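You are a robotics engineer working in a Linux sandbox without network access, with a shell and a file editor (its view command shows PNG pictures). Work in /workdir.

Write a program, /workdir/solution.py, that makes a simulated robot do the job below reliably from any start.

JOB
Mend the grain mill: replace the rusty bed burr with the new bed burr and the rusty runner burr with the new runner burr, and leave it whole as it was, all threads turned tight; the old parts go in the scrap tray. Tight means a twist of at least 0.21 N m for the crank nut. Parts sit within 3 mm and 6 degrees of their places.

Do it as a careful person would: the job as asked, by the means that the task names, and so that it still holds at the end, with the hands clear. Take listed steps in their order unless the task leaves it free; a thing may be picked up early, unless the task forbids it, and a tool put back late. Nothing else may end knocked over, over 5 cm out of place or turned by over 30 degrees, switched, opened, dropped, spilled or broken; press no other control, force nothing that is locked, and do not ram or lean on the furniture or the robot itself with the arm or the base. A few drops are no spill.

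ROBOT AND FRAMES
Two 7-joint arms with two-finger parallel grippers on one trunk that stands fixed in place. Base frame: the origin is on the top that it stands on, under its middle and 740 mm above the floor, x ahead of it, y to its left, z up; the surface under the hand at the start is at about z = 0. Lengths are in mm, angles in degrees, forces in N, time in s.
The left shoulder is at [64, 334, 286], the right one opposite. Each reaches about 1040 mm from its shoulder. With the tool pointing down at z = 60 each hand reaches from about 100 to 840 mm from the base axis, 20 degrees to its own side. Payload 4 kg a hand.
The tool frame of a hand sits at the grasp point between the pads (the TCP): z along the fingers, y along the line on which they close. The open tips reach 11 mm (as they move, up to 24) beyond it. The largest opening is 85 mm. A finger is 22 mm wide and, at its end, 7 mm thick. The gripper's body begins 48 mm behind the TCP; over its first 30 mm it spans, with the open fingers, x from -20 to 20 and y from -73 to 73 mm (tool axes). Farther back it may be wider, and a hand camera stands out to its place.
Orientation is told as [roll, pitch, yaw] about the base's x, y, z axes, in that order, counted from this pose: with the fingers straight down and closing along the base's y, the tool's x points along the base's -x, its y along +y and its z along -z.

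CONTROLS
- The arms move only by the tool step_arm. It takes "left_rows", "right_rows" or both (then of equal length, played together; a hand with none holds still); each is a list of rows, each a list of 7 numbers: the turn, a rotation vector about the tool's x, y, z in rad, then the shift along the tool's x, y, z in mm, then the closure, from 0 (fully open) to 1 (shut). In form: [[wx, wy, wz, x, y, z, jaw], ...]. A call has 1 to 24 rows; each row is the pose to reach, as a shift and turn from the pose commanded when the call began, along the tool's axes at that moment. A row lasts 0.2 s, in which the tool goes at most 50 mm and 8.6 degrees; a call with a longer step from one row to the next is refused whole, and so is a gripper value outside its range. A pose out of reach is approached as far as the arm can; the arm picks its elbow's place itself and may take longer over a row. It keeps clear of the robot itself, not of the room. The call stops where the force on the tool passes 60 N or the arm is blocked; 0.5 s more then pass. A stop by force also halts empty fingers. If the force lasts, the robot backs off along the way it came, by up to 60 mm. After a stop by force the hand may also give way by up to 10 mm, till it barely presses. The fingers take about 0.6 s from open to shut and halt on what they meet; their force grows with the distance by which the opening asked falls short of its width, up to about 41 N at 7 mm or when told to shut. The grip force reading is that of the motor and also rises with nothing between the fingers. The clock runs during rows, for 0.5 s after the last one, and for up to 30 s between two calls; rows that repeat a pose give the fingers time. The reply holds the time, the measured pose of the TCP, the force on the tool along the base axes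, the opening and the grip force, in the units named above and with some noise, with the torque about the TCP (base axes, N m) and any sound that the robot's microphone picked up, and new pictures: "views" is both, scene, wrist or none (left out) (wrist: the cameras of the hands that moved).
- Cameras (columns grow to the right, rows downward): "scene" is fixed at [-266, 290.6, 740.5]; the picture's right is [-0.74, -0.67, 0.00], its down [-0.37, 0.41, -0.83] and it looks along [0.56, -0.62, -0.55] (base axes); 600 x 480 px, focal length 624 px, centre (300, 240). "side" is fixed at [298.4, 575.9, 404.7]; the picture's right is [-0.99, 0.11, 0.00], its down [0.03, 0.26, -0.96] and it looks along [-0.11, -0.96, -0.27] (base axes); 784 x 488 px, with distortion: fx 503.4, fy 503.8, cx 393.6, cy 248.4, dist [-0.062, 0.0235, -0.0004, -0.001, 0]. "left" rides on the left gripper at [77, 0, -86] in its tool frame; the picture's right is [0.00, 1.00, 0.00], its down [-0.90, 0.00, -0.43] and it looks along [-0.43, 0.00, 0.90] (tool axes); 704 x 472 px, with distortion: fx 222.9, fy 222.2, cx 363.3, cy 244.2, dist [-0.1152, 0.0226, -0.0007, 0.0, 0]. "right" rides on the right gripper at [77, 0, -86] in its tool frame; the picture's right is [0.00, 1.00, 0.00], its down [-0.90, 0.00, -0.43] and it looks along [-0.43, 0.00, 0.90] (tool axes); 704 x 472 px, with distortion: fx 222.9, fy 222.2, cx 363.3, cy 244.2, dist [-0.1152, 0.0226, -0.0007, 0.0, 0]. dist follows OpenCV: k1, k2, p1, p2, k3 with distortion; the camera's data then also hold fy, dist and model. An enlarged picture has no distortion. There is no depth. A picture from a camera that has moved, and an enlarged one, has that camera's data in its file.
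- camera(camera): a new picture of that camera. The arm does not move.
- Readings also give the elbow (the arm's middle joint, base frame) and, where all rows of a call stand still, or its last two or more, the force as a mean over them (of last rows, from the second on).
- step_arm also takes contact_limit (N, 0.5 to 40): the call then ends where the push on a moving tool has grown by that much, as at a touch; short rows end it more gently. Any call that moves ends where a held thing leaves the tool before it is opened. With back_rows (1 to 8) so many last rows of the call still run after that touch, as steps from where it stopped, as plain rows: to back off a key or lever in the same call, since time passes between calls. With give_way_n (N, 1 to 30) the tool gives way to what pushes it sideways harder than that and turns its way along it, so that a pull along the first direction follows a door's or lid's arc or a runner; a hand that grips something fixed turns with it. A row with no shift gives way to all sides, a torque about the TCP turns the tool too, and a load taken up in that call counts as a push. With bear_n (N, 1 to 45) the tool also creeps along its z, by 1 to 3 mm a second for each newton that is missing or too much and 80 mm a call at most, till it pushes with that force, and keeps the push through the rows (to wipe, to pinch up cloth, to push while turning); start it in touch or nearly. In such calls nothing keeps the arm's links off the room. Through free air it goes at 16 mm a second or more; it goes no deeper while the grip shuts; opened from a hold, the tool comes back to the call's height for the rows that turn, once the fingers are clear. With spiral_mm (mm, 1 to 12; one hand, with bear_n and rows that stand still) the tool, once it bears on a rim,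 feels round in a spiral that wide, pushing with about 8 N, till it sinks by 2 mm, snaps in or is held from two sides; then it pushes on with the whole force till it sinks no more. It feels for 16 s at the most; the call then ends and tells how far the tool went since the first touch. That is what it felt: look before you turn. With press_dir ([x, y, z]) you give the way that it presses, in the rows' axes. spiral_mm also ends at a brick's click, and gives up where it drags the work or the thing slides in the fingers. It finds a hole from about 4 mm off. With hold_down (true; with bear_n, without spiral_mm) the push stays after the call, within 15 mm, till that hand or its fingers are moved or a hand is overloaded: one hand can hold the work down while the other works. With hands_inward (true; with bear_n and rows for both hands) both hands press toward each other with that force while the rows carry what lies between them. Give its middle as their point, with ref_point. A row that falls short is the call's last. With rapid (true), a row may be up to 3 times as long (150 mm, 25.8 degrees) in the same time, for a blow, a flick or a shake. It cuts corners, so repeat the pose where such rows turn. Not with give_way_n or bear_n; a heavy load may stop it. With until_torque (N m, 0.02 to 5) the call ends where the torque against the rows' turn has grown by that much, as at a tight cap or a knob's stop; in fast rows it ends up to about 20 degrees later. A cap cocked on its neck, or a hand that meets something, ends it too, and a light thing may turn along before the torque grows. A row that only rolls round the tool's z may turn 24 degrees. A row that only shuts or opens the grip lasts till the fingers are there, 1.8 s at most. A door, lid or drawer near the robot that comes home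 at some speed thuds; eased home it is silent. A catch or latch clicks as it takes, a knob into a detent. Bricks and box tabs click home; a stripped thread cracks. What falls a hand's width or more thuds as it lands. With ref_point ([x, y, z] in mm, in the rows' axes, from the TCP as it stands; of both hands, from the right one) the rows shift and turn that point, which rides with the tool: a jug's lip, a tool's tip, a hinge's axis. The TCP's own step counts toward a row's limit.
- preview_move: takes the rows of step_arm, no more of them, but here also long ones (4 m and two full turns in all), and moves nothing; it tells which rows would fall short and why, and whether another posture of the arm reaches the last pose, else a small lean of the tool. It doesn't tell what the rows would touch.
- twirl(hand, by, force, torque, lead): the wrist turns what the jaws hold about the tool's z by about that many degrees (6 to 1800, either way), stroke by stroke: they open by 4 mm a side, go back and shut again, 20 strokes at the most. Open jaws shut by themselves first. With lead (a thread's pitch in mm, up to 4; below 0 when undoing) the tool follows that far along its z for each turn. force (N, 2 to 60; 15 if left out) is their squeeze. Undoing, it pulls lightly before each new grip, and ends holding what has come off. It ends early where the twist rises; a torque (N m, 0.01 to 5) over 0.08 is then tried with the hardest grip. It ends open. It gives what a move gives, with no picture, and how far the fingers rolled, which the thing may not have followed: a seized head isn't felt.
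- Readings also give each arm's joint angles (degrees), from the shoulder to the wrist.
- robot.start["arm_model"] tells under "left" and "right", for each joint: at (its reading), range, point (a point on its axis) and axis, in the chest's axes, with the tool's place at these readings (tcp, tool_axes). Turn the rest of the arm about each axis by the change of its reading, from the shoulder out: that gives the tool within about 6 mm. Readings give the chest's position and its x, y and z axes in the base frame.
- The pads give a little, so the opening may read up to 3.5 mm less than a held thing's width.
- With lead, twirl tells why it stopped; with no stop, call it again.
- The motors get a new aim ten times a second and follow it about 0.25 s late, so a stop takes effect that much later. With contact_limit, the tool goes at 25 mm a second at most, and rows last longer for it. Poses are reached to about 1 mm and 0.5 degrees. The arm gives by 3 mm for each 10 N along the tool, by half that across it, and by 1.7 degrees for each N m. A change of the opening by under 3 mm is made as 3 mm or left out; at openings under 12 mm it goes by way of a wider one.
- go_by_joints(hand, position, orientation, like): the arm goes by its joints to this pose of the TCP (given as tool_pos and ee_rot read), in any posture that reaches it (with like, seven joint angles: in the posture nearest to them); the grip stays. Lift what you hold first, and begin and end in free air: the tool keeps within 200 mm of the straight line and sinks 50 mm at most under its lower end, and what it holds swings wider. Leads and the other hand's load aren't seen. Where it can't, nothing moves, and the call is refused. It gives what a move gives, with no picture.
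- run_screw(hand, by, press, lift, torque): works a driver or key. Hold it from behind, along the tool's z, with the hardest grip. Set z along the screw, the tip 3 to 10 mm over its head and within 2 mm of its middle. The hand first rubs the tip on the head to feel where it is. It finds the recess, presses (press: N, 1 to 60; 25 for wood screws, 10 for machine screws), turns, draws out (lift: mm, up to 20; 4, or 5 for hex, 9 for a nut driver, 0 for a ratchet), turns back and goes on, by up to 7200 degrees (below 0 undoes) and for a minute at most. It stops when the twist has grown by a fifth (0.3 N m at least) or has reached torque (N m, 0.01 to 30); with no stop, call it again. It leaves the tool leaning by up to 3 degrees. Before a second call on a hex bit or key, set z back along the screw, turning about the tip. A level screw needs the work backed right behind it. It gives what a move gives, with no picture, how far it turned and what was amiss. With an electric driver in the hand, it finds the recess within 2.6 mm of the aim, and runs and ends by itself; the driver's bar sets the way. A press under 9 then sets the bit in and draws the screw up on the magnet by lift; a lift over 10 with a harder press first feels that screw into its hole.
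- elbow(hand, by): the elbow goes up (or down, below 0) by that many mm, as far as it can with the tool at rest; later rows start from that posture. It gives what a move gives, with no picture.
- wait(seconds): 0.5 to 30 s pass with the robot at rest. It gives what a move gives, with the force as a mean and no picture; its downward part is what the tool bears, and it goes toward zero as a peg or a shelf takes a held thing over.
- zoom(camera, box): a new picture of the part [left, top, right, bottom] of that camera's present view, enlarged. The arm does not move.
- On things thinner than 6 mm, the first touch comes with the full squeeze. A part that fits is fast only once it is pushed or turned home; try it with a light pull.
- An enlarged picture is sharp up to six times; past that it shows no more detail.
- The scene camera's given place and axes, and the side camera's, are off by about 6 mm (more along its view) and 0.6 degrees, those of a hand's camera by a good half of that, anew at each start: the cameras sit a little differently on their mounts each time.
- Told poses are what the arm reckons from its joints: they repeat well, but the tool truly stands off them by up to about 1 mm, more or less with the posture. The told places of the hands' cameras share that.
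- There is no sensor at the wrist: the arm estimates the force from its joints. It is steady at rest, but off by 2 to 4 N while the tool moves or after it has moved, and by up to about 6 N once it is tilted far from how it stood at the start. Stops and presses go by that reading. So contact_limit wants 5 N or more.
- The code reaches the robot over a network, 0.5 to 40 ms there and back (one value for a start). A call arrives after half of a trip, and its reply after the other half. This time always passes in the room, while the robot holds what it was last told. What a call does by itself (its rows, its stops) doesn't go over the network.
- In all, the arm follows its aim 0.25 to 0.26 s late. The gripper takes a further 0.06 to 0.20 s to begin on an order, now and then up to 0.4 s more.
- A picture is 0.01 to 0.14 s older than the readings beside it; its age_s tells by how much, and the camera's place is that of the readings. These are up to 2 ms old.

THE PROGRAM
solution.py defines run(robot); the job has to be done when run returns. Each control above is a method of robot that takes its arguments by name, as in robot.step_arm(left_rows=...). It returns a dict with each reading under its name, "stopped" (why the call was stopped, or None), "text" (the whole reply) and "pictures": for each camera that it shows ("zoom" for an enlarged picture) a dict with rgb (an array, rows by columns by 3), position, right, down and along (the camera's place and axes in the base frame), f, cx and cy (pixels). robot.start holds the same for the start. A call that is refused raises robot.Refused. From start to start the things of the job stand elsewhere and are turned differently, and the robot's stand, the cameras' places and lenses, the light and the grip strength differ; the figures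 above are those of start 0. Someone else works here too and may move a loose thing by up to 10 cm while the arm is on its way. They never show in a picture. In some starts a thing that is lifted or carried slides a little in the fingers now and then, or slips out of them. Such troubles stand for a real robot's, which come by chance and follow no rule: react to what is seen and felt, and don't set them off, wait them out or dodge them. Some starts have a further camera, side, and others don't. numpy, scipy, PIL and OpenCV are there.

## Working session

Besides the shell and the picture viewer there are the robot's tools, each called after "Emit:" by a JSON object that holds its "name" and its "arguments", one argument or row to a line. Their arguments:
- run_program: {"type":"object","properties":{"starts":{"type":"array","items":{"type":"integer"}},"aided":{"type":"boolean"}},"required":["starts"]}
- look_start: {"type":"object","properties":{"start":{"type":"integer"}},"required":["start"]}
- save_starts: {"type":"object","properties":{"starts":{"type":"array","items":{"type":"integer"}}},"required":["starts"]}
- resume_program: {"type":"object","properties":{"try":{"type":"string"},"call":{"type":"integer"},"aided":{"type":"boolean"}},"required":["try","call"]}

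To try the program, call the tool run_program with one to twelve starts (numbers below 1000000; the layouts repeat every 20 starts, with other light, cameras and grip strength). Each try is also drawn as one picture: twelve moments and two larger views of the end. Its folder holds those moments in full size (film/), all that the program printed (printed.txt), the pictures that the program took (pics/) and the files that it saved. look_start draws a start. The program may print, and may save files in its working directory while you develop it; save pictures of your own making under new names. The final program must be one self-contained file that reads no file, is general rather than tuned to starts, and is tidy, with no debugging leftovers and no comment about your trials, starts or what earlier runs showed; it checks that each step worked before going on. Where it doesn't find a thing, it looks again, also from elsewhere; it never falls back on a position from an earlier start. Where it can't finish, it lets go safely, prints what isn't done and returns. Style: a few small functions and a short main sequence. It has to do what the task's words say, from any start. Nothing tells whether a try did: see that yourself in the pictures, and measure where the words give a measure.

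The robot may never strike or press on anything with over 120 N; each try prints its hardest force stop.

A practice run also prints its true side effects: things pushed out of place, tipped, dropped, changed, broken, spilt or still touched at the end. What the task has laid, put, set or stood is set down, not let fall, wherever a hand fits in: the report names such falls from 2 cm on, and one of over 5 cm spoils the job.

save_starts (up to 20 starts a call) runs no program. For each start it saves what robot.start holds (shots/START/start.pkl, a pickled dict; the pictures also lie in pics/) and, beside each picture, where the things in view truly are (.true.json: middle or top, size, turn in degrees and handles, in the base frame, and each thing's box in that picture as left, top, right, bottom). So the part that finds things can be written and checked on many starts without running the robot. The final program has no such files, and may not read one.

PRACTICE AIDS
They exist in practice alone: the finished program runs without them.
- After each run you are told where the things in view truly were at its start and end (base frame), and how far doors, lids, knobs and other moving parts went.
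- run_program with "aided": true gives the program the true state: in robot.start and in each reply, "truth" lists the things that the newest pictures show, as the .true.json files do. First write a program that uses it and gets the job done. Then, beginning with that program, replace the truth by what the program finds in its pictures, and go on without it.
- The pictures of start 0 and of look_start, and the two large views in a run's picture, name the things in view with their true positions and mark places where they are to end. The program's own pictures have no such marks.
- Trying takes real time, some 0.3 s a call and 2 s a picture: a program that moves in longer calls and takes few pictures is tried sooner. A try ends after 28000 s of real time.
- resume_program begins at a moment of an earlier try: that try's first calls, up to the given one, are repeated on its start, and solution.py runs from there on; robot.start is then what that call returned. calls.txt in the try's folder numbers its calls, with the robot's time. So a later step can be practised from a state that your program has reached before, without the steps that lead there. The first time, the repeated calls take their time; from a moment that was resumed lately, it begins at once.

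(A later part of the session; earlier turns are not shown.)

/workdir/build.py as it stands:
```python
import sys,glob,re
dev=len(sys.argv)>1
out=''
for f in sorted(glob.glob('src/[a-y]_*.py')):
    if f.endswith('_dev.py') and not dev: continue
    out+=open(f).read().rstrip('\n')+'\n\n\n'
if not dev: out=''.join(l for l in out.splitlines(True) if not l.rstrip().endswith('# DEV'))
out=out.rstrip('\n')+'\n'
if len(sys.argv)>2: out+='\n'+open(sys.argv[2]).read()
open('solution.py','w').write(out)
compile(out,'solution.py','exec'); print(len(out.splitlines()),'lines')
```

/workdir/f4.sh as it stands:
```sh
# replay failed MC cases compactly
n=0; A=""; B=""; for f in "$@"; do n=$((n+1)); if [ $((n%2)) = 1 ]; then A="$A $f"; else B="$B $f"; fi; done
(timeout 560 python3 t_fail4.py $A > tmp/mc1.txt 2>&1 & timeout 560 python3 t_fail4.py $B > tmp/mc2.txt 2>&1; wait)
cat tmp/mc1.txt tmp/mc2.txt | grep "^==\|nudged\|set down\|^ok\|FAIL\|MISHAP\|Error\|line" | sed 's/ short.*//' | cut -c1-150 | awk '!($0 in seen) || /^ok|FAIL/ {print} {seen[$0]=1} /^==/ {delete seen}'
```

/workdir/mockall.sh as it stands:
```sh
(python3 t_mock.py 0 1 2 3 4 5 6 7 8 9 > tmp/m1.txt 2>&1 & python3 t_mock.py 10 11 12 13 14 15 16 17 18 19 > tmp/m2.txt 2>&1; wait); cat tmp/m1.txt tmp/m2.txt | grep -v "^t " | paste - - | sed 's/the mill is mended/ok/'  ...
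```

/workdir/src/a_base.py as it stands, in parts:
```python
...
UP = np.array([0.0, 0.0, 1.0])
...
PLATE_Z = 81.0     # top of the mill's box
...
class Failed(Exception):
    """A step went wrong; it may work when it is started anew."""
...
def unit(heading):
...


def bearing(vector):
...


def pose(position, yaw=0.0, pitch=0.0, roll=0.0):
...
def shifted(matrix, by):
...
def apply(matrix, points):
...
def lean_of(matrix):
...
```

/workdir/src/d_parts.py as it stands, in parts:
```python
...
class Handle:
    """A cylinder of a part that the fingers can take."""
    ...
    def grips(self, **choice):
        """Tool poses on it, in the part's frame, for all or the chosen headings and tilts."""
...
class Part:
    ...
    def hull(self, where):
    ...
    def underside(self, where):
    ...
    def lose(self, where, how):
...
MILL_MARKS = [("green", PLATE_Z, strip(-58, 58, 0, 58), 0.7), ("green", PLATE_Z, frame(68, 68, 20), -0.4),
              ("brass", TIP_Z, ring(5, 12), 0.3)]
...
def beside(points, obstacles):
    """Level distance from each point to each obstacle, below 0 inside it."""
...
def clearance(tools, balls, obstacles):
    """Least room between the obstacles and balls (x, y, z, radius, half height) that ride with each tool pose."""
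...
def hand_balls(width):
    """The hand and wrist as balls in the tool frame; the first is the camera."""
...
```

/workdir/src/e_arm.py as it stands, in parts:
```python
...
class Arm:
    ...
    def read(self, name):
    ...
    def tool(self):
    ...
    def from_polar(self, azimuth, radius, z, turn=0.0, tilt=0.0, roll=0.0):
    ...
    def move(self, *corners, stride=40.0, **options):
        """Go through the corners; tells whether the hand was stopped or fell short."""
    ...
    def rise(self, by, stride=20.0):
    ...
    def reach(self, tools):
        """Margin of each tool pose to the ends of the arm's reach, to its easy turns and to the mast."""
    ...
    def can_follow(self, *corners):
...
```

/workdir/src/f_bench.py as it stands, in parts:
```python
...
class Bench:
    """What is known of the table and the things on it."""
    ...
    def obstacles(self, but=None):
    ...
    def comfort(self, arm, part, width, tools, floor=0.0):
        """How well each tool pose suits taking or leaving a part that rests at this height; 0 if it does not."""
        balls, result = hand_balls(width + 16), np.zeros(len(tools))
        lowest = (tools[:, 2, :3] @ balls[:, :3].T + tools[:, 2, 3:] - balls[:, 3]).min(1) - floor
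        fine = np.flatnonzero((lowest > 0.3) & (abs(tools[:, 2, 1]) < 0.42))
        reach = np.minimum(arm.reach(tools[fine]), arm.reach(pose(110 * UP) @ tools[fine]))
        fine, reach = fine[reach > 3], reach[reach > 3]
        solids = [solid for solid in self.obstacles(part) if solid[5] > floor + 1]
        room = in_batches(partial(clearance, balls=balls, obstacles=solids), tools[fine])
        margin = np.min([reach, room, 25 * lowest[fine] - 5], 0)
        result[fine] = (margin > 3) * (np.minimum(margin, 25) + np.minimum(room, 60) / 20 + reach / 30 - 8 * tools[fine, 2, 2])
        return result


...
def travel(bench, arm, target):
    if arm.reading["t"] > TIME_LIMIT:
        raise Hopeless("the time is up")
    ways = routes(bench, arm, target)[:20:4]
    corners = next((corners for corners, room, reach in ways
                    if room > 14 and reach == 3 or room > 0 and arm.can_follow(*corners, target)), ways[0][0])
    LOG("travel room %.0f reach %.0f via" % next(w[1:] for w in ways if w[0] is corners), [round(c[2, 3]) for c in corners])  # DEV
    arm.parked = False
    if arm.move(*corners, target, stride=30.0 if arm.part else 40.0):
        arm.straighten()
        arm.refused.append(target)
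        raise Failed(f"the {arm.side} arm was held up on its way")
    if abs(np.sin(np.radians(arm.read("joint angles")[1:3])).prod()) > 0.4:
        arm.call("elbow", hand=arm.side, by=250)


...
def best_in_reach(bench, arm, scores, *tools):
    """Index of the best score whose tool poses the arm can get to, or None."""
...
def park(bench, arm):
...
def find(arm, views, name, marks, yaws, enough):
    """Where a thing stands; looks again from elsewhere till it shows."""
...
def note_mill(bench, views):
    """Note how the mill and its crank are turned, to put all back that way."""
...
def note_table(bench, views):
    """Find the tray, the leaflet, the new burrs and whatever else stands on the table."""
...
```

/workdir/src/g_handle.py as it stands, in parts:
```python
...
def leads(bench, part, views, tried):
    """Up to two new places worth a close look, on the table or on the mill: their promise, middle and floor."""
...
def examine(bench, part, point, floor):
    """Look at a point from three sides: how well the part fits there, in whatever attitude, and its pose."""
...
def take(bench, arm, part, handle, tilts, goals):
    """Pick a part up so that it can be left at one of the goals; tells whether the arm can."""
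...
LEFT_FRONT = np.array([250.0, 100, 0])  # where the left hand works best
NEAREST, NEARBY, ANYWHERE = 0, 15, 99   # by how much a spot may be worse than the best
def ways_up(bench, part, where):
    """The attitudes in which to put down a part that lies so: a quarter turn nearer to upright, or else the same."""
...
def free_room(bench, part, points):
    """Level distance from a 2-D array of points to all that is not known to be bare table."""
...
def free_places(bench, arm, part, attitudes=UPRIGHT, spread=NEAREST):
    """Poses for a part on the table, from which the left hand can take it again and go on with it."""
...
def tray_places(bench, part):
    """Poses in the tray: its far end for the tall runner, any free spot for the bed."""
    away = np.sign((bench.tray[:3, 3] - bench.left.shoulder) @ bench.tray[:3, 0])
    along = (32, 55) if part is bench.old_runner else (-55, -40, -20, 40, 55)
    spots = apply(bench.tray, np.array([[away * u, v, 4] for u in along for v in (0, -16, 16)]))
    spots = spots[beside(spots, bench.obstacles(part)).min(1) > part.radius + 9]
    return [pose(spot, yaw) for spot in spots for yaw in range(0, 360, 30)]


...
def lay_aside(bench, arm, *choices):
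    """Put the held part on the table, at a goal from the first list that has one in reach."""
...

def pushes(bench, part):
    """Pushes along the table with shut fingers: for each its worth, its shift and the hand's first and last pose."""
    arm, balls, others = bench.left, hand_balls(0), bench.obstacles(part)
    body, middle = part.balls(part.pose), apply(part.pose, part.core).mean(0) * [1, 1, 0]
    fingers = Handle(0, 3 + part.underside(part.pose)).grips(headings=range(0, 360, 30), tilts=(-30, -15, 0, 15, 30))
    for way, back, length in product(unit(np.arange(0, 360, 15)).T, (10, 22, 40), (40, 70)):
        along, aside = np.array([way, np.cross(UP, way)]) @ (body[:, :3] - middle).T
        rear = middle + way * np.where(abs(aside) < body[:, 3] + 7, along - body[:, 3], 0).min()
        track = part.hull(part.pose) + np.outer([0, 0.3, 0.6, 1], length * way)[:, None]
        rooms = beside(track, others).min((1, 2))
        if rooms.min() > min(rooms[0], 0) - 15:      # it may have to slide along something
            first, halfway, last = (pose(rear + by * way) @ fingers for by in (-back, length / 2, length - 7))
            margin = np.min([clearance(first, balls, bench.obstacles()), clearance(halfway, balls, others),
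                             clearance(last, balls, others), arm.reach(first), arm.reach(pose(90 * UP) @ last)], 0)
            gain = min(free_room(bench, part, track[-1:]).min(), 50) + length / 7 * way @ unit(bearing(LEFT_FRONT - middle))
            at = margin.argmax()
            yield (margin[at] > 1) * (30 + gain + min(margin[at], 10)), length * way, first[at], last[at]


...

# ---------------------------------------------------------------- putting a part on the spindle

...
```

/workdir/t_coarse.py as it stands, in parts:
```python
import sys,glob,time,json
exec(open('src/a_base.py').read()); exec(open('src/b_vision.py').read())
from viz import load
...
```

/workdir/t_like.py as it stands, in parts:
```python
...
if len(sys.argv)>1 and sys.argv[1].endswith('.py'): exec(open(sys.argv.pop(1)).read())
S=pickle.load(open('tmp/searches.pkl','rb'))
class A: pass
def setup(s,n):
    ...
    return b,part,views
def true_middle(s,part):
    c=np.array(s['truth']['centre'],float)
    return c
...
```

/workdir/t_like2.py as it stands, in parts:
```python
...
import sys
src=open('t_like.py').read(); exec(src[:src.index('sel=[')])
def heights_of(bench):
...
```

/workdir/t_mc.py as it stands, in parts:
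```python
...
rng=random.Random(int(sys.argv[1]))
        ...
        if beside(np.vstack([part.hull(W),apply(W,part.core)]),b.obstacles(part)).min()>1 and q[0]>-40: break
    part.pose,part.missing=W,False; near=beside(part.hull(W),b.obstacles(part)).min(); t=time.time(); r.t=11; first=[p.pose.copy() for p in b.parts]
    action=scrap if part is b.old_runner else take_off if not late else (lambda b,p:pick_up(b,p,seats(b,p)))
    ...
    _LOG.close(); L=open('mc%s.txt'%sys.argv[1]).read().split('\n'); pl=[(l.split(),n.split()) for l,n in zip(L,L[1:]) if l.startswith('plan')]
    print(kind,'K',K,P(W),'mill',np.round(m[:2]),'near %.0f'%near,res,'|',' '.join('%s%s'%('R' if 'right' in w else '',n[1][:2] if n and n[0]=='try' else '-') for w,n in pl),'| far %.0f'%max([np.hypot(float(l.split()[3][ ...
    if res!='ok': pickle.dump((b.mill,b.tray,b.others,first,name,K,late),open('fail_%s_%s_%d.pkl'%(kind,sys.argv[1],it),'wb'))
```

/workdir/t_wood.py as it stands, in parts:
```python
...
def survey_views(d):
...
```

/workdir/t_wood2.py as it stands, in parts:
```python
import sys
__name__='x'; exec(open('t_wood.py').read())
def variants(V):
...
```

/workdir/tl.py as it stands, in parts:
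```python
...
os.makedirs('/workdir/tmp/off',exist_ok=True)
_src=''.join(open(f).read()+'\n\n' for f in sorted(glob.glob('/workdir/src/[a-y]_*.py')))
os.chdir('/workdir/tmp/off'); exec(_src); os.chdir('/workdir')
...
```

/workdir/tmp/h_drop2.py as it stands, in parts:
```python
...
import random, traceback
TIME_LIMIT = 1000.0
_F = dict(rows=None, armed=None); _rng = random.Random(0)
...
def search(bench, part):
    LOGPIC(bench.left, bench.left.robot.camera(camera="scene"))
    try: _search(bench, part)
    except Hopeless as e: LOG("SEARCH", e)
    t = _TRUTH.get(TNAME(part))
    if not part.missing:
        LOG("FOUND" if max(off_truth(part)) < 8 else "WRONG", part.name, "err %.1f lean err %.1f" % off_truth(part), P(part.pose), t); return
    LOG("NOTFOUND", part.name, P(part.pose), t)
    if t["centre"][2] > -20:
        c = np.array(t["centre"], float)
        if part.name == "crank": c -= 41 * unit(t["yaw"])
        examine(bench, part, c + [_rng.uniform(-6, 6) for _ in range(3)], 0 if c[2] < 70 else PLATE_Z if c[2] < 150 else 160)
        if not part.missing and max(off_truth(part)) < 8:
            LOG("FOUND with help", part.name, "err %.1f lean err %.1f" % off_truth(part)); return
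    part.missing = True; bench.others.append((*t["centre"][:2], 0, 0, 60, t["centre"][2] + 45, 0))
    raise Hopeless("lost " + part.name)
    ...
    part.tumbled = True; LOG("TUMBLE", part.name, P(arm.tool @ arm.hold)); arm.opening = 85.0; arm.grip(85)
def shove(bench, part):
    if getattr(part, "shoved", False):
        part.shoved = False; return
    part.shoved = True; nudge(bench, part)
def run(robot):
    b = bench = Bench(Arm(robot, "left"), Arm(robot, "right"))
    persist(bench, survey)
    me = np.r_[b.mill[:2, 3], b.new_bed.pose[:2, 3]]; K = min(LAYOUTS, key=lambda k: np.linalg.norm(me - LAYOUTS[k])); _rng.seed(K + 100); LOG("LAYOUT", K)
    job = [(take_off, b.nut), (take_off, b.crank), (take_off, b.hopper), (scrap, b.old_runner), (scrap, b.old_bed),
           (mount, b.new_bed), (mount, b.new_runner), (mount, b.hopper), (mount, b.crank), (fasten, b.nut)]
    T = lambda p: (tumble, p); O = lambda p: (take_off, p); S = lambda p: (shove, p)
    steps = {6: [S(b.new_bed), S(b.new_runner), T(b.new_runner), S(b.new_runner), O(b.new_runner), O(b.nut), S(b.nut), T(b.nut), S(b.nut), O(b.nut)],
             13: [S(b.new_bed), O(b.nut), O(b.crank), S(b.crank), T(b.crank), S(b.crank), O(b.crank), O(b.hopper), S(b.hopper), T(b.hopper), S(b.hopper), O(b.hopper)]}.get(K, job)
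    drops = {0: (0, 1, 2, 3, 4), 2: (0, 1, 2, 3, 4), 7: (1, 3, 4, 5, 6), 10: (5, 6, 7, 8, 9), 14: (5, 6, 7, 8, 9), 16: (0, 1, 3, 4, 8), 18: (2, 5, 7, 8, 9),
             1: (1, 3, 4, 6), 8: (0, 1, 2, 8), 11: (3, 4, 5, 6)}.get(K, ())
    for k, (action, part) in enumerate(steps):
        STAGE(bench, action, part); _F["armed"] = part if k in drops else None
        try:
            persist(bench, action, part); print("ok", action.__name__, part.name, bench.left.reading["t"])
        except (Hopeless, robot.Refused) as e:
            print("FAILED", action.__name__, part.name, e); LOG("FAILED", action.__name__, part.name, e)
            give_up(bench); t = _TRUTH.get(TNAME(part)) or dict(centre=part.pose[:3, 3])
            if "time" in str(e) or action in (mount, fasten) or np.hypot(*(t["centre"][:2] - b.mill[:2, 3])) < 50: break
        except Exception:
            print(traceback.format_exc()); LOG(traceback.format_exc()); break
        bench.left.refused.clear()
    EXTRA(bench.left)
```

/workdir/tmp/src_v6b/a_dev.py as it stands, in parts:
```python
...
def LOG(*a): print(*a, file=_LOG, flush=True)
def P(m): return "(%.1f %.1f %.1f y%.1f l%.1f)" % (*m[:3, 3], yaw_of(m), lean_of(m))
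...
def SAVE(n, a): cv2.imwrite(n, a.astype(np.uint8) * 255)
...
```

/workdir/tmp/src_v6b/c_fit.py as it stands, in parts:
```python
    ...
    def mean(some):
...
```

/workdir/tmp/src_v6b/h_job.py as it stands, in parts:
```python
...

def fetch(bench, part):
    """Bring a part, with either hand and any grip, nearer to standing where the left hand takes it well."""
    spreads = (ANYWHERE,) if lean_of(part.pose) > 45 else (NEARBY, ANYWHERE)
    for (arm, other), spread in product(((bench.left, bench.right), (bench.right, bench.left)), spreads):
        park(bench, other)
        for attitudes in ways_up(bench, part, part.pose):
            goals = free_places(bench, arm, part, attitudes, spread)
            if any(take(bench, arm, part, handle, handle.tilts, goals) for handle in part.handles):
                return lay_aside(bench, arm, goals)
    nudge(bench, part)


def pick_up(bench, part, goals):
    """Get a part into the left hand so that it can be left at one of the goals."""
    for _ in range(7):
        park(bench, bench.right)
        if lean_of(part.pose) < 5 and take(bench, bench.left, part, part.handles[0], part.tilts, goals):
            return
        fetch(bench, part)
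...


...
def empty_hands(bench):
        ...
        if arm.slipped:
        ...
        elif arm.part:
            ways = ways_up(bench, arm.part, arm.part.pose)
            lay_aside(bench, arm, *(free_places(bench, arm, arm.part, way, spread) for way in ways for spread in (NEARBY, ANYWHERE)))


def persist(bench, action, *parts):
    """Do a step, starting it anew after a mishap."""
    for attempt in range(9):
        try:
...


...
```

```bash
cd /workdir && cat > ed.py <<'EOF'
def sub(f,a,b):
    s=open(f).read(); assert s.count(a)==1,(f,a,s.count(a)); open(f,'w').write(s.replace(a,b))
def between(f,a,b,new):
    s=open(f).read(); i=s.index(a); j=s.index(b,i); open(f,'w').write(s[:i]+new+s[j:])
A,B,C,D,E,F,G,H=('/workdir/src/'+n+'.py' for n in ('a_base','b_vision','c_fit','d_parts','e_arm','f_bench','g_handle','h_job'))
EOF
python3 - <<'EOF'
from ed import *
sub(F,'''        lowest = (tools[:, 2, :3] @ balls[:, :3].T + tools[:, 2, 3:] - balls[:, 3]).min(1) - floor
''','''        radii = balls[:, 3] + 17 * (balls[:, 3] > 40)   # fittings stand out from the wrist
        lowest = (tools[:, 2, :3] @ balls[:, :3].T + tools[:, 2, 3:] - radii).min(1) - floor
''')
sub(F,'''                    if room > 14 and reach == 3 or room > 0 and arm.can_follow(*corners, target)), ways[0][0])
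''','''                    if room > 14 and reach == 3 and not arm.refused or room > 0 and arm.can_follow(*corners, target)), ways[0][0])
''')
sub(G,'''    along = (32, 55) if part is bench.old_runner else (-55, -40, -20, 40, 55)
    spots = apply(bench.tray, np.array([[away * u, v, 4] for u in along for v in (0, -16, 16)]))
    spots = spots[beside(spots, bench.obstacles(part)).min(1) > part.radius + 9]
    return [pose(spot, yaw) for spot in spots for yaw in range(0, 360, 30)]
''','''    along = (32, 55) if part is bench.old_runner else (-64, -55, -40, -20, 40, 55, 64)
    spots = apply(bench.tray, np.array([[away * u, v, 4] for u in along for v in (0, -16, 16)]))
    room = beside(spots, bench.obstacles(part)).min(1)
    spots = spots[room > min(part.radius + 9, room.max() - 3)]
    return [pose(spot, yaw) for spot in spots for yaw in range(0, 360, 30)]
''')
between(G,'def pushes(','# ---------------------------------------------------------------- putting a part on','''def pushes(bench, arm, part):
    """Pushes along the table with shut fingers: for each its worth and the hand's first and last pose.

    Where there is no room behind the part, the fingers come down on it and drag it.
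    """
    balls, others = hand_balls(0), bench.obstacles(part)
    body, middle = part.balls(part.pose), apply(part.pose, part.core).mean(0) * [1, 1, 0]
    fingers = Handle(0, 0).grips(headings=range(0, 360, 30), tilts=(-30, -15, 0, 15, 30))
    for way, back, length in product(unit(np.arange(0, 360, 15)).T, (-22, -12, 10, 22, 40), (40, 70)):
        along, aside = np.array([way, np.cross(UP, way)]) @ (body[:, :3] - middle).T
        rears = np.where(abs(aside) < body[:, 3] + 7, along - body[:, 3], 0)
        height = part.underside(part.pose) + 3 if back > 0 else body[rears.argmin(), 2]
        track = part.hull(part.pose) + np.outer([0, 0.3, 0.6, 1], length * way)[:, None]
        rooms = beside(track, others).min((1, 2))
        if rooms.min() > min(rooms[0], 0) - 15:      # it may have to slide along something
            first, halfway, last = (pose(middle + (rears.min() + by) * way + height * UP) @ fingers
                                    for by in np.linspace(-back, length - min(back, 7), 3))
            margin = np.min([clearance(first, balls, bench.obstacles() if back > 0 else others), arm.reach(first),
                             clearance(halfway, balls, others), clearance(last, balls, others),
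                             arm.reach(pose(90 * UP) @ last)], 0)
            gain = min(free_room(bench, part, track[-1:]).min(), 50) + length / 7 * way @ unit(bearing(LEFT_FRONT - middle))
            at = margin.argmax()
            yield (margin[at] > 1) * (30 + gain + min(margin[at], 10) + 20 * (back > 0)), first[at], last[at]


def nudge(bench, arm, part):
    """Push a part that no grip suits to where there is more room, if the arm can; it is missing after that."""
    worth, firsts, lasts = map(np.array, zip((0, arm.tool, arm.tool), *pushes(bench, arm, part)))
    at = best_in_reach(bench, arm, worth, firsts, lasts)
    if at is None:
        return
    first, shift = firsts[at], (lasts - firsts)[at][:3, 3]
    arm.opening = 0.0
    travel(bench, arm, shifted(first, 90 * UP))
    arm.move(first, stride=5, contact_limit=8)
    if arm.tool[2, 3] < first[2, 3] + part.height / 2:
        arm.move(shifted(arm.tool, shift), stride=5, contact_limit=16)
    arm.refused.append(first)
    arm.rise(90)
    LOG("nudged by", np.round(shift), arm.side, "at z %.0f" % first[2, 3], "from", P(part.pose))  # DEV
    part.lose(shifted(part.pose, shift * 0.7), "had to be pushed clear")


''')
between(H,'def fetch(','def pick_up(','''def fetch(bench, part):
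    """Bring a part, with either hand and any grip, nearer to standing where the left hand takes it well."""
    hands = ((bench.left, bench.right), (bench.right, bench.left))
    for (arm, other), spread in product(hands, (ANYWHERE,) if lean_of(part.pose) > 45 else (NEARBY, ANYWHERE)):
        park(bench, other)
        for attitudes in ways_up(bench, part, part.pose):
            goals = free_places(bench, arm, part, attitudes, spread)
            if any(take(bench, arm, part, handle, handle.tilts, goals) for handle in part.handles):
                return lay_aside(bench, arm, goals)
    for arm, other in hands if part.underside(part.pose) < 20 else ():
        park(bench, other)
        nudge(bench, arm, part)
    raise Failed(f"the {part.name} is out of reach")


''')
sub(H,'''            ways = ways_up(bench, arm.part, arm.part.pose)
''','''            travel(bench, arm, arm.from_polar(-30 * arm.sign, 350, 330))
            arm.refused.clear()
            ways = ways_up(bench, arm.part, arm.part.pose)
''')
sub(H,'for attempt in range(9):','for attempt in range(12):')
EOF
python3 build.py dev; sh f4.sh r121_crank.pkl r122_old_runner.pkl r128_nut.pkl r134_hopper.pkl r138_crank.pkl r130_new_bed.pkl 2>&1 | cut -c1-150
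```

```text
1782 lines
== r121_crank.pkl 1 (32.5 59.4 14.8 y-26.4 l81.5) mill [ 289.52603531 -130.97167097]
nudged by [ 0. 70.  0.] right at z 40 from (32.5 59.4 14.8 y-26.4 l81.5)
MISHAP the crank had to be pushed clear
set down at (195.1 204.7 15.0 y-25.8 l90.0)
set down at (534.5 245.0 -0.0 y0.0 l0.0)
ok
== r128_nut.pkl 8 (17.1 -66.7 14.6 y74.7 l90.0) mill [139.63470996 -28.93728327]
nudged by [-18. -68.   0.] left at z 41 from (17.1 -66.7 14.6 y74.7 l90.0)
MISHAP the crank nut had to be pushed clear
MISHAP the crank nut cannot be brought to its place
set down at (425.0 245.0 0.0 y120.0 l0.0)
ok
== r138_crank.pkl 18 (236.9 -256.8 15.0 y144.2 l90.0) mill [ 290.24056647 -129.24788957]
set down at (560.8 248.1 15.0 y4.2 l90.0)
set down at (269.4 44.7 0.0 y40.0 l0.0)
ok
== r122_old_runner.pkl 2 (422.7 -63.3 31.4 y118.7 l111.4) mill [ 239.22422003 -180.52232814]
nudged by [-28. -28.   0.] left at z 56 from (422.7 -63.3 31.4 y118.7 l111.4)
MISHAP the rusty runner burr had to be pushed clear
set down at (499.7 93.2 31.4 y-161.3 l111.4)
set down at (625.0 45.0 0.0 y-100.0 l0.0)
set down at (280.0 -502.0 -0.0 y-90.0 l0.0)
ok
== r134_hopper.pkl 14 (491.5 104.4 38.8 y-30.9 l94.3) mill [240.40181598 -28.52425147]
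nudged by [-71. -19.   0.] left at z 30 from (491.5 104.4 38.8 y-30.9 l94.3)
MISHAP the hopper had to be pushed clear
nudged by [-48. -28.   0.] left at z 30 from (442.1 91.2 38.8 y-30.9 l94.3)
nudged by [-39. -39.   0.] left at z 30 from (408.8 72.0 38.8 y-30.9 l94.3)
nudged by [ 0. 70.  0.] left at z 61 from (381.6 44.7 38.8 y-30.9 l94.3)
nudged by [ 0. 70.  0.] left at z 61 from (381.6 93.7 38.8 y-30.9 l94.3)
set down at (625.0 195.0 0.0 y-40.0 l0.0)
ok
== r130_new_bed.pkl 10 (187.0 1.9 12.0 y-171.9 l180.0) mill [ 241.2202451  -179.24954572]
set down at (269.1 19.0 29.0 y100.0 l90.0)
set down at (425.0 -405.0 -0.0 y-20.0 l0.0)
ok
```

```bash
cd /workdir && python3 - <<'EOF'
s=open('t_mc.py').read()
s=s.replace("""    part.pose,part.missing=W,False;""","""    if os.environ.get('ROLL'):
        O=[o for o in b.obstacles(part) if o[0]>=0 or o[1]]; O=[o for o in O if o[3]!=212]+[(o[0],o[1],*o[2:]) for o in O if o[3]==212][:1]; W0=W
        for tr in range(200):
            d=unit(rng.uniform(0,360)); W=W0
            for st in range(70):
                H=np.vstack([part.hull(shifted(W,3*d)),apply(shifted(W,3*d),part.core)]); D=beside(H,O); D[:,-1]+=.72*H[:,2]
                if D.min()<0: break
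                W=shifted(W,3*d)
            if D.min()<0 and W[0,3]>-40: break
    part.pose,part.missing=W,False;""")
s=s.replace("'| far %.0f'","'| nudges %d'%sum(l.startswith('nudged') for l in L),'| far %.0f'")
open('t_mc.py','w').write(s)
EOF
sh mockall.sh 2>&1 | cut -c1-170; (ROLL=1 timeout 440 python3 t_mc.py 21 2 > tmp/mc1.txt 2>&1 & ROLL=1 timeout 440 python3 t_mc.py 22 2 > tmp/mc2.txt 2>&1; wait); cat tmp/mc1.txt tmp/mc2.txt | sed 's/mill \[[^]]*\]//' | cut -c1-170
```

```text
0 ok	    calls 208 reach 99 5s cl:34 hl:34 rr:30 rb:21 nb:20 nr:34 hl:34 cl:34 cn:43 travel 20.0
1 ok	    calls 219 reach 99 8s cl:35 hl:34 rr:30 rb:21 nb:43 nb:22 nr:34 hl:34 cl:35 cn:43 travel 20.0
2 ok	    calls 223 reach 99 12s cl:34 hl:17 rr:30 rb:21 nb:15 nb:22 nr:33 hl:34 cl:34 cn:43 travel 20.0
3 ok	    calls 222 reach 99 8s cl:34 hl:34 rr:30 rb:20 nb:38 nb:22 nr:31 hl:34 cl:34 cn:43 travel 20.0
4 ok	    calls 210 reach 99 8s cl:35 hl:26 rr:30 rb:20 nb:20 nr:35 hl:34 cl:36 cn:43 travel 20.0
5 ok	    calls 221 reach 99 11s cl:28 hl:33 rr:30 rb:21 nb:25 nb:22 nr:31 hl:33 cl:36 cn:43 travel 20.0
6 ok	    calls 222 reach 99 31s cl:23 hl:33 rr:29 rb:20 nb:20 nb:23 nr:34 hl:33 cl:36 cn:42 travel 10.0
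7 ok	    calls 221 reach 99 10s cl:36 hl:34 rr:30 rb:21 nb:30 nb:21 nr:35 hl:34 cl:36 cn:43 travel 20.0
8 ok	    calls 225 reach 99 26s cl:29 hl:25 rr:29 rb:20 nb:22 nb:19 nr:34 hl:34 cl:36 cn:43 travel 20.0
9 ok	    calls 225 reach 99 19s cl:27 hl:34 rr:28 rb:20 nb:26 nb:22 nr:34 hl:34 cl:36 cn:43 travel 20.0
10 ok	    calls 218 reach 99 5s cl:36 hl:34 rr:30 rb:21 nb:31 nb:21 nr:33 hl:34 cl:36 cn:42 travel 20.0
11 ok	    calls 222 reach 99 7s cl:34 hl:34 rr:30 rb:20 nb:38 nb:23 nr:34 hl:34 cl:34 cn:43 travel 20.0
12 ok	    calls 221 reach 99 17s cl:35 hl:34 rr:30 rb:21 nb:30 nb:24 nr:35 hl:34 cl:35 cn:43 travel 20.0
13 ok	    calls 223 reach 99 10s cl:20 hl:34 rr:29 rb:20 nb:33 nb:23 nr:35 hl:34 cl:36 cn:43 travel 20.0
14 ok	    calls 223 reach 99 10s cl:36 hl:34 rr:30 rb:20 nb:20 nb:21 nr:35 hl:34 cl:36 cn:43 travel 20.0
15 ok	    calls 222 reach -5 18s cl:33 hl:34 rr:30 rb:21 nb:30 nb:23 nr:34 hl:34 cl:36 cn:43 travel 20.0
16 ok	    calls 220 reach 99 8s cl:34 hl:33 rr:30 rb:20 nb:38 nb:23 nr:34 hl:33 cl:34 cn:43 travel 20.0
17 ok	    calls 221 reach 99 9s cl:36 hl:34 rr:30 rb:21 nb:20 nb:22 nr:25 hl:34 cl:36 cn:43 travel 20.0
18 ok	    calls 222 reach 99 12s cl:35 hl:34 rr:30 rb:21 nb:24 nb:23 nr:35 hl:34 cl:36 cn:43 travel 20.0
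19 ok	    calls 221 reach 99 10s cl:36 hl:34 rr:29 rb:20 nb:36 nb:23 nr:30 hl:34 cl:36 cn:43 travel 20.0
runner112 K 5 (254.8 -29.7 31.9 y43.7 l111.4)  near 2 ok | - - 10 19 34 | nudges 0 | far 467 | room 20.0 reach 99 8s
oldrunner K 18 (298.7 -553.2 32.2 y-65.8 l111.4)  near 2 ok | R- R34 27 24 | nudges 0 | far 491 | room 20.0 reach 99 25s
hopper93 K 19 (263.2 -117.1 38.9 y133.2 l94.3)  near 0 ok | 19 33 | nudges 0 | far 275 | room 20.0 reach 99 2s
hopper103 K 5 (250.3 52.9 43.1 y-135.3 l101.2)  near 0 ok | 7. 32 | nudges 0 | far 485 | room 20.0 reach 99 1s
crank82 K 4 (290.9 -68.1 15.0 y114.7 l90.0)  near 3 ok | - 20 19 | nudges 0 | far 326 | room 20.0 reach 99 3s
crank163 K 19 (258.4 108.5 15.0 y26.2 l90.0)  near 2 ok | - 49 27 | nudges 0 | far 272 | room 20.0 reach 99 5s
the crank nut had to be pushed clear
nut90 K 15 (236.2 -36.3 14.6 y-80.2 l90.0)  near 0 ok | 17 42 | nudges 1 | far 446 | room 20.0 reach 99 27s
the crank nut had to be pushed clear
nut180 K 2 (273.3 -276.1 15.0 y-44.5 l180.0)  near 1 ok | R10 11 | nudges 1 | far 555 | room 20.0 reach 99 52s
bed180 K 10 (304.8 -23.9 12.0 y169.6 l180.0)  near 2 ok | 12 25 21 | nudges 0 | far 559 | room 20.0 reach 99 11s
bed0 K 1 (218.0 159.7 0.0 y-53.3 l0.0)  near 2 ok | R41 20 | nudges 0 | far 202 | room 20.0 reach 99 2s
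the crank nut is out of reach
the crank nut is out of reach
the crank nut is out of reach
the crank nut is out of reach
the crank nut is out of reach
the crank nut is out of reach
the crank nut is out of reach
the crank nut is out of reach
the crank nut is out of reach
the crank nut is out of reach
the crank nut is out of reach
the crank nut is out of reach
nut0 K 19 (57.4 25.9 0.0 y33.7 l0.0)  near -20 FAIL it keeps going wrong |  | nudges 0 | far 0 | room 20.0 reach 99 135s
crank0 K 7 (331.4 164.9 0.7 y124.1 l2.8)  near 1 ok | 23 35 | nudges 0 | far 163 | room 20.0 reach 99 1s
hopper0 K 14 (237.6 89.8 0.0 y24.6 l0.0)  near 1 ok | 28 | nudges 0 | far 0 | room 20.0 reach 99 0s
runner0 K 6 (149.9 -239.2 0.0 y86.2 l0.0)  near 1 ok | 30 | nudges 0 | far 0 | room 11.0 reach 99 2s
runner112 K 11 (297.2 167.3 33.4 y136.7 l111.4)  near 2 ok | 18 34 | nudges 0 | far 378 | room 20.0 reach 99 2s
oldrunner K 2 (295.8 -514.6 32.1 y-47.7 l111.4)  near 1 ok |  | nudges 0 | far 0 | room 99 reach 99 0s
hopper93 K 3 (300.4 -56.8 38.9 y-2.4 l94.3)  near 1 ok | 20 | nudges 0 | far 368 | room 1.0 reach 99 4s
the hopper had to be pushed clear
hopper103 K 8 (279.6 75.6 43.0 y22.6 l101.2)  near -14 ok | - 22 23 34 | nudges 1 | far 416 | room 20.0 reach 99 14s
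crank82 K 11 (474.8 229.7 15.0 y61.1 l90.0)  near 0 ok | - - 21 11 | nudges 0 | far 558 | room 20.0 reach 99 6s
the crank had to be pushed clear
crank163 K 13 (345.7 -94.3 15.0 y150.1 l90.0)  near 2 ok | 10 | nudges 1 | far 525 | room 20.0 reach 99 9s
the crank nut had to be pushed clear
nut90 K 12 (194.6 -76.3 14.6 y0.7 l90.0)  near 1 ok | - - 49 15 43 | nudges 1 | far 467 | room 20.0 reach 99 26s
nut180 K 7 (452.2 -193.4 15.0 y82.7 l180.0)  near 0 ok | - 19 19 28 | nudges 0 | far 514 | room 20.0 reach 99 31s
bed180 K 10 (424.6 -169.2 12.0 y-14.0 l180.0)  near 1 ok | 16 37 21 | nudges 0 | far 346 | room 20.0 reach 99 10s
bed0 K 18 (83.0 -118.2 0.0 y-176.9 l0.0)  near 0 ok | 17 23 | nudges 0 | far 557 | room 20.0 reach 99 2s
nut0 K 3 (316.9 -104.3 0.0 y-159.5 l0.0)  near 0 ok | 39 | nudges 0 | far 0 | room 20.0 reach 99 0s
crank0 K 6 (352.6 303.5 0.7 y177.6 l2.8)  near 2 ok | 24 36 | nudges 0 | far 535 | room 20.0 reach 99 1s
hopper0 K 6 (31.4 81.5 0.0 y-97.4 l0.0)  near 1 ok | 11 33 | nudges 0 | far 154 | room 20.0 reach 99 1s
runner0 K 8 (291.6 15.3 0.0 y-26.1 l0.0)  near 2 ok | 32 | nudges 0 | far 0 | room 20.0 reach 99 0s
the new runner burr had to be pushed clear
runner112 K 4 (44.7 218.0 33.4 y177.5 l111.4)  near 0 ok | R- R- R- R11 - 13 22 35 | nudges 1 | far 443 | room 16.0 reach -3 41s
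oldrunner K 19 (394.7 -188.0 33.0 y-64.4 l111.4)  near 0 ok | - 24 29 23 | nudges 0 | far 394 | room 20.0 reach 99 16s
hopper93 K 9 (203.5 19.0 38.8 y-121.4 l94.3)  near 3 ok | - 35 15 | nudges 0 | far 488 | room 20.0 reach 99 9s
hopper103 K 8 (136.5 73.2 43.1 y-133.9 l101.2)  near 2 ok | - 24 21 | nudges 0 | far 419 | room 20.0 reach 99 5s
crank82 K 8 (399.1 168.8 15.0 y54.2 l90.0)  near 2 ok | 15 36 | nudges 0 | far 400 | room 20.0 reach 99 3s
the crank had to be pushed clear
crank163 K 7 (84.4 -177.3 15.0 y-73.4 l90.0)  near 2 ok | - - 41 18 | nudges 1 | far 456 | room 18.0 reach 99 22s
nut90 K 0 (-4.9 -50.8 14.6 y12.2 l90.0)  near 1 ok | - 25 19 | nudges 0 | far 257 | room 20.0 reach 99 7s
```

```bash
cd /workdir && python3 - <<'EOF'
s=open('tmp/h_drop2.py').read(); g=open('src/g_handle.py').read()
p=g[g.index('def pushes('):g.index('def nudge(')].replace('def pushes','def drags').replace('(-22, -12, 10, 22, 40)','(-22, -12)')
s=s.replace('''        examine(bench, part, c + [_rng.uniform(-6, 6) for _ in range(3)], 0 if c[2] < 70 else PLATE_Z if c[2] < 150 else 160)
''','''        sc, part.pose = examine(bench, part, c + [_rng.uniform(-6, 6) for _ in range(3)], 0 if c[2] < 70 else PLATE_Z if c[2] < 150 else 160); part.missing = sc < .25
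''')
i=s.index('def shove('); j=s.index('def run(')
s=s[:i]+p+'''def shove(bench, part):
    global pushes
    if getattr(part, "shoved", False):
        part.shoved = False; return
    part.shoved = True; keep, pushes = pushes, drags; _F["n"] = _F.get("n", 0) + 1
    hands = ((bench.left, bench.right), (bench.right, bench.left))[::-1 if _F["n"] % 3 == 0 else 1]
    try:
        for arm, other in hands:
            park(bench, other); nudge(bench, arm, part)
    finally: pushes = keep
    part.shoved = False; LOG("NO DRAG")
'''+s[j:]
s=s.replace('_rng.seed(K + 100)','_rng.seed(K + 200)')
i=s.index('    steps = {6:'); j=s.index('    for k, (action, part) in enumerate(steps)')
s=s[:i]+'''    steps = {9: [S(b.new_bed), S(b.new_runner), T(b.new_runner), S(b.new_runner), O(b.new_runner), O(b.nut), S(b.nut), T(b.nut), S(b.nut), O(b.nut)],
             13: [O(b.nut), O(b.crank), S(b.crank), O(b.hopper), T(b.hopper), S(b.hopper), O(b.hopper), T(b.crank), S(b.crank), O(b.crank)]}.get(K, job)
    drops = {0: (1, 3, 4, 6), 1: (0, 2, 5, 6), 4: (1, 2, 3, 6), 5: (3, 5, 6, 7), 7: (6, 7, 8, 9), 8: (1, 3, 5, 6), 12: (2, 3, 4, 6), 15: (5, 6, 8, 9),
             17: (1, 2, 6, 7), 19: (0, 3, 6, 8)}.get(K, ())
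'''+s[j:]
s=s.replace('TIME_LIMIT = 1000.0','TIME_LIMIT = 950.0')
open('tmp/h_drop3.py','w').write(s)
EOF
python3 build.py dev tmp/h_drop3.py; cp -r src tmp/src_v7
cat > t_real.py <<'EOF'
# run the survey's vision and one search round offline on saved pictures, with the present sources
import sys
__name__='x'; exec(open('t_wood.py').read()); LOG=print; SAVE=lambda *a:None
st,V=survey_views('runs/'+sys.argv[1]); b=Bench(type('A',(),dict(look=lambda s:V[-1]))(),None); hover=lambda *a:None; sight=lambda arm,p,g,s:(.5,g)
b.mill=find(None,V[:3],'mill',MILL_MARKS,range(-45,45,9),.55); b.mill[:2,3]=st['mill'][:2,3]; note_mill(b,V[-6:-1]); t=time.time(); note_table(b,V[:-1]); print(b.bare.mean(),time.time()-t)
src=open('t_like.py').read(); exec(src[src.index('S=pickle'):src.index('def true_middle')])
for i in (52,87,55,69):
    b,part,views=setup(S[i],4); tried=[]; t=time.time()
    for n in (2,4): print(i,part.name,S[i]['truth']['centre'],[(round(p,2),q.round(),f) for p,q,f in leads(b,part,views[:n],tried)],'%.1fs'%(time.time()-t))
EOF
python3 t_real.py 015_start225
```

```text
1899 lines
mill 0.79 (187.5 -180.0 0.0 y0.0 l0.0)
crank yaw -88.5 plate -0.6 [0.56, 0.38]
scrap tray 1.00 (230.0 -470.0 0.0 y90.0 l0.0)
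leaflet 0.86 (380.0 -175.0 0.0 y-3.0 l0.0)
discs 0.97 0.77 (215.0 -27.5 0.0 y0.0 l0.0) (35.0 -120.0 0.0 y0.0 l0.0)
other [318. 102.   0.   0.  16.  85.   0.]
other [345. 292.   0.   0.  53. 110.   0.]
0.5248161764705882 11.58371877670288
52 new runner burr [449.0, -34.0, 19.0] [(np.float64(0.33), array([458., -38.,  11.]), np.float64(0.0)), (np.float64(0.15), array([438., -15.,  11.]), np.float64(0.0))] 3.9s
52 new runner burr [449.0, -34.0, 19.0] [(np.float64(0.35), array([  95., -405.,   11.]), np.float64(0.0)), (np.float64(0.23), array([ 435., -408.,   11.]), np.float64(0.0))] 9.8s
87 rusty runner burr [218.0, 118.0, 19.0] [] 4.0s
87 rusty runner burr [218.0, 118.0, 19.0] [(np.float64(0.27), array([210., 120.,  11.]), np.float64(0.0)), (np.float64(0.18), array([240., 115.,  11.]), np.float64(0.0))] 9.0s
55 hopper [240.0, -180.0, 120.0] [] 3.6s
55 hopper [240.0, -180.0, 120.0] [(np.float64(0.23), array([ 222., -155.,  124.]), np.float64(81.0)), (np.float64(0.2), array([ 255., -155.,  124.]), np.float64(81.0))] 8.5s
69 crank [140.0, -74.0, 176.0] [(np.float64(0.48), array([ 120., -150.,   11.]), np.float64(0.0))] 3.8s
69 crank [140.0, -74.0, 176.0] [(np.float64(0.32), array([ 140., -125.,   11.]), np.float64(0.0)), (np.float64(0.3), array([ 80., -15., 171.]), np.float64(160.0))] 9.8s
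```

```bash
cd /workdir; ls runs | tail -5; grep -c "DEV" solution.py; wc -l solution.py; tail -60 solution.py
```

```text
016_start131
016_start133
016_start134
016_start136
016_start138
40
1899 solution.py
    part.tumbled = True; LOG("TUMBLE", part.name, P(arm.tool @ arm.hold)); arm.opening = 85.0; arm.grip(85)
def drags(bench, arm, part):
    """Pushes along the table with shut fingers: for each its worth and the hand's first and last pose.

    Where there is no room behind the part, the fingers come down on it and drag it.
    """
    balls, others = hand_balls(0), bench.obstacles(part)
    body, middle = part.balls(part.pose), apply(part.pose, part.core).mean(0) * [1, 1, 0]
    fingers = Handle(0, 0).grips(headings=range(0, 360, 30), tilts=(-30, -15, 0, 15, 30))
    for way, back, length in product(unit(np.arange(0, 360, 15)).T, (-22, -12), (40, 70)):
        along, aside = np.array([way, np.cross(UP, way)]) @ (body[:, :3] - middle).T
        rears = np.where(abs(aside) < body[:, 3] + 7, along - body[:, 3], 0)
        height = part.underside(part.pose) + 3 if back > 0 else body[rears.argmin(), 2]
        track = part.hull(part.pose) + np.outer([0, 0.3, 0.6, 1], length * way)[:, None]
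        rooms = beside(track, others).min((1, 2))
        if rooms.min() > min(rooms[0], 0) - 15:      # it may have to slide along something
            first, halfway, last = (pose(middle + (rears.min() + by) * way + height * UP) @ fingers
                                    for by in np.linspace(-back, length - min(back, 7), 3))
            margin = np.min([clearance(first, balls, bench.obstacles() if back > 0 else others), arm.reach(first),
                             clearance(halfway, balls, others), clearance(last, balls, others),
                             arm.reach(pose(90 * UP) @ last)], 0)
            gain = min(free_room(bench, part, track[-1:]).min(), 50) + length / 7 * way @ unit(bearing(LEFT_FRONT - middle))
            at = margin.argmax()
            yield (margin[at] > 1) * (30 + gain + min(margin[at], 10) + 20 * (back > 0)), first[at], last[at]


def shove(bench, part):
    global pushes
    if getattr(part, "shoved", False):
        part.shoved = False; return
    part.shoved = True; keep, pushes = pushes, drags; _F["n"] = _F.get("n", 0) + 1
    hands = ((bench.left, bench.right), (bench.right, bench.left))[::-1 if _F["n"] % 3 == 0 else 1]
    try:
        for arm, other in hands:
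            park(bench, other); nudge(bench, arm, part)
    finally: pushes = keep
    part.shoved = False; LOG("NO DRAG")
def run(robot):
    b = bench = Bench(Arm(robot, "left"), Arm(robot, "right"))
    persist(bench, survey)
    me = np.r_[b.mill[:2, 3], b.new_bed.pose[:2, 3]]; K = min(LAYOUTS, key=lambda k: np.linalg.norm(me - LAYOUTS[k])); _rng.seed(K + 200); LOG("LAYOUT", K)
    job = [(take_off, b.nut), (take_off, b.crank), (take_off, b.hopper), (scrap, b.old_runner), (scrap, b.old_bed),
           (mount, b.new_bed), (mount, b.new_runner), (mount, b.hopper), (mount, b.crank), (fasten, b.nut)]
    T = lambda p: (tumble, p); O = lambda p: (take_off, p); S = lambda p: (shove, p)
    steps = {9: [S(b.new_bed), S(b.new_runner), T(b.new_runner), S(b.new_runner), O(b.new_runner), O(b.nut), S(b.nut), T(b.nut), S(b.nut), O(b.nut)],
             13: [O(b.nut), O(b.crank), S(b.crank), O(b.hopper), T(b.hopper), S(b.hopper), O(b.hopper), T(b.crank), S(b.crank), O(b.crank)]}.get(K, job)
    drops = {0: (1, 3, 4, 6), 1: (0, 2, 5, 6), 4: (1, 2, 3, 6), 5: (3, 5, 6, 7), 7: (6, 7, 8, 9), 8: (1, 3, 5, 6), 12: (2, 3, 4, 6), 15: (5, 6, 8, 9),
             17: (1, 2, 6, 7), 19: (0, 3, 6, 8)}.get(K, ())
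    for k, (action, part) in enumerate(steps):
        STAGE(bench, action, part); _F["armed"] = part if k in drops else None
        try:
            persist(bench, action, part); print("ok", action.__name__, part.name, bench.left.reading["t"])
        except (Hopeless, robot.Refused) as e:
            print("FAILED", action.__name__, part.name, e); LOG("FAILED", action.__name__, part.name, e)
            give_up(bench); t = _TRUTH.get(TNAME(part)) or dict(centre=part.pose[:3, 3])
            if "time" in str(e) or action in (mount, fasten) or np.hypot(*(t["centre"][:2] - b.mill[:2, 3])) < 50: break
        except Exception:
            print(traceback.format_exc()); LOG(traceback.format_exc()); break
        bench.left.refused.clear()
    EXTRA(bench.left)
```

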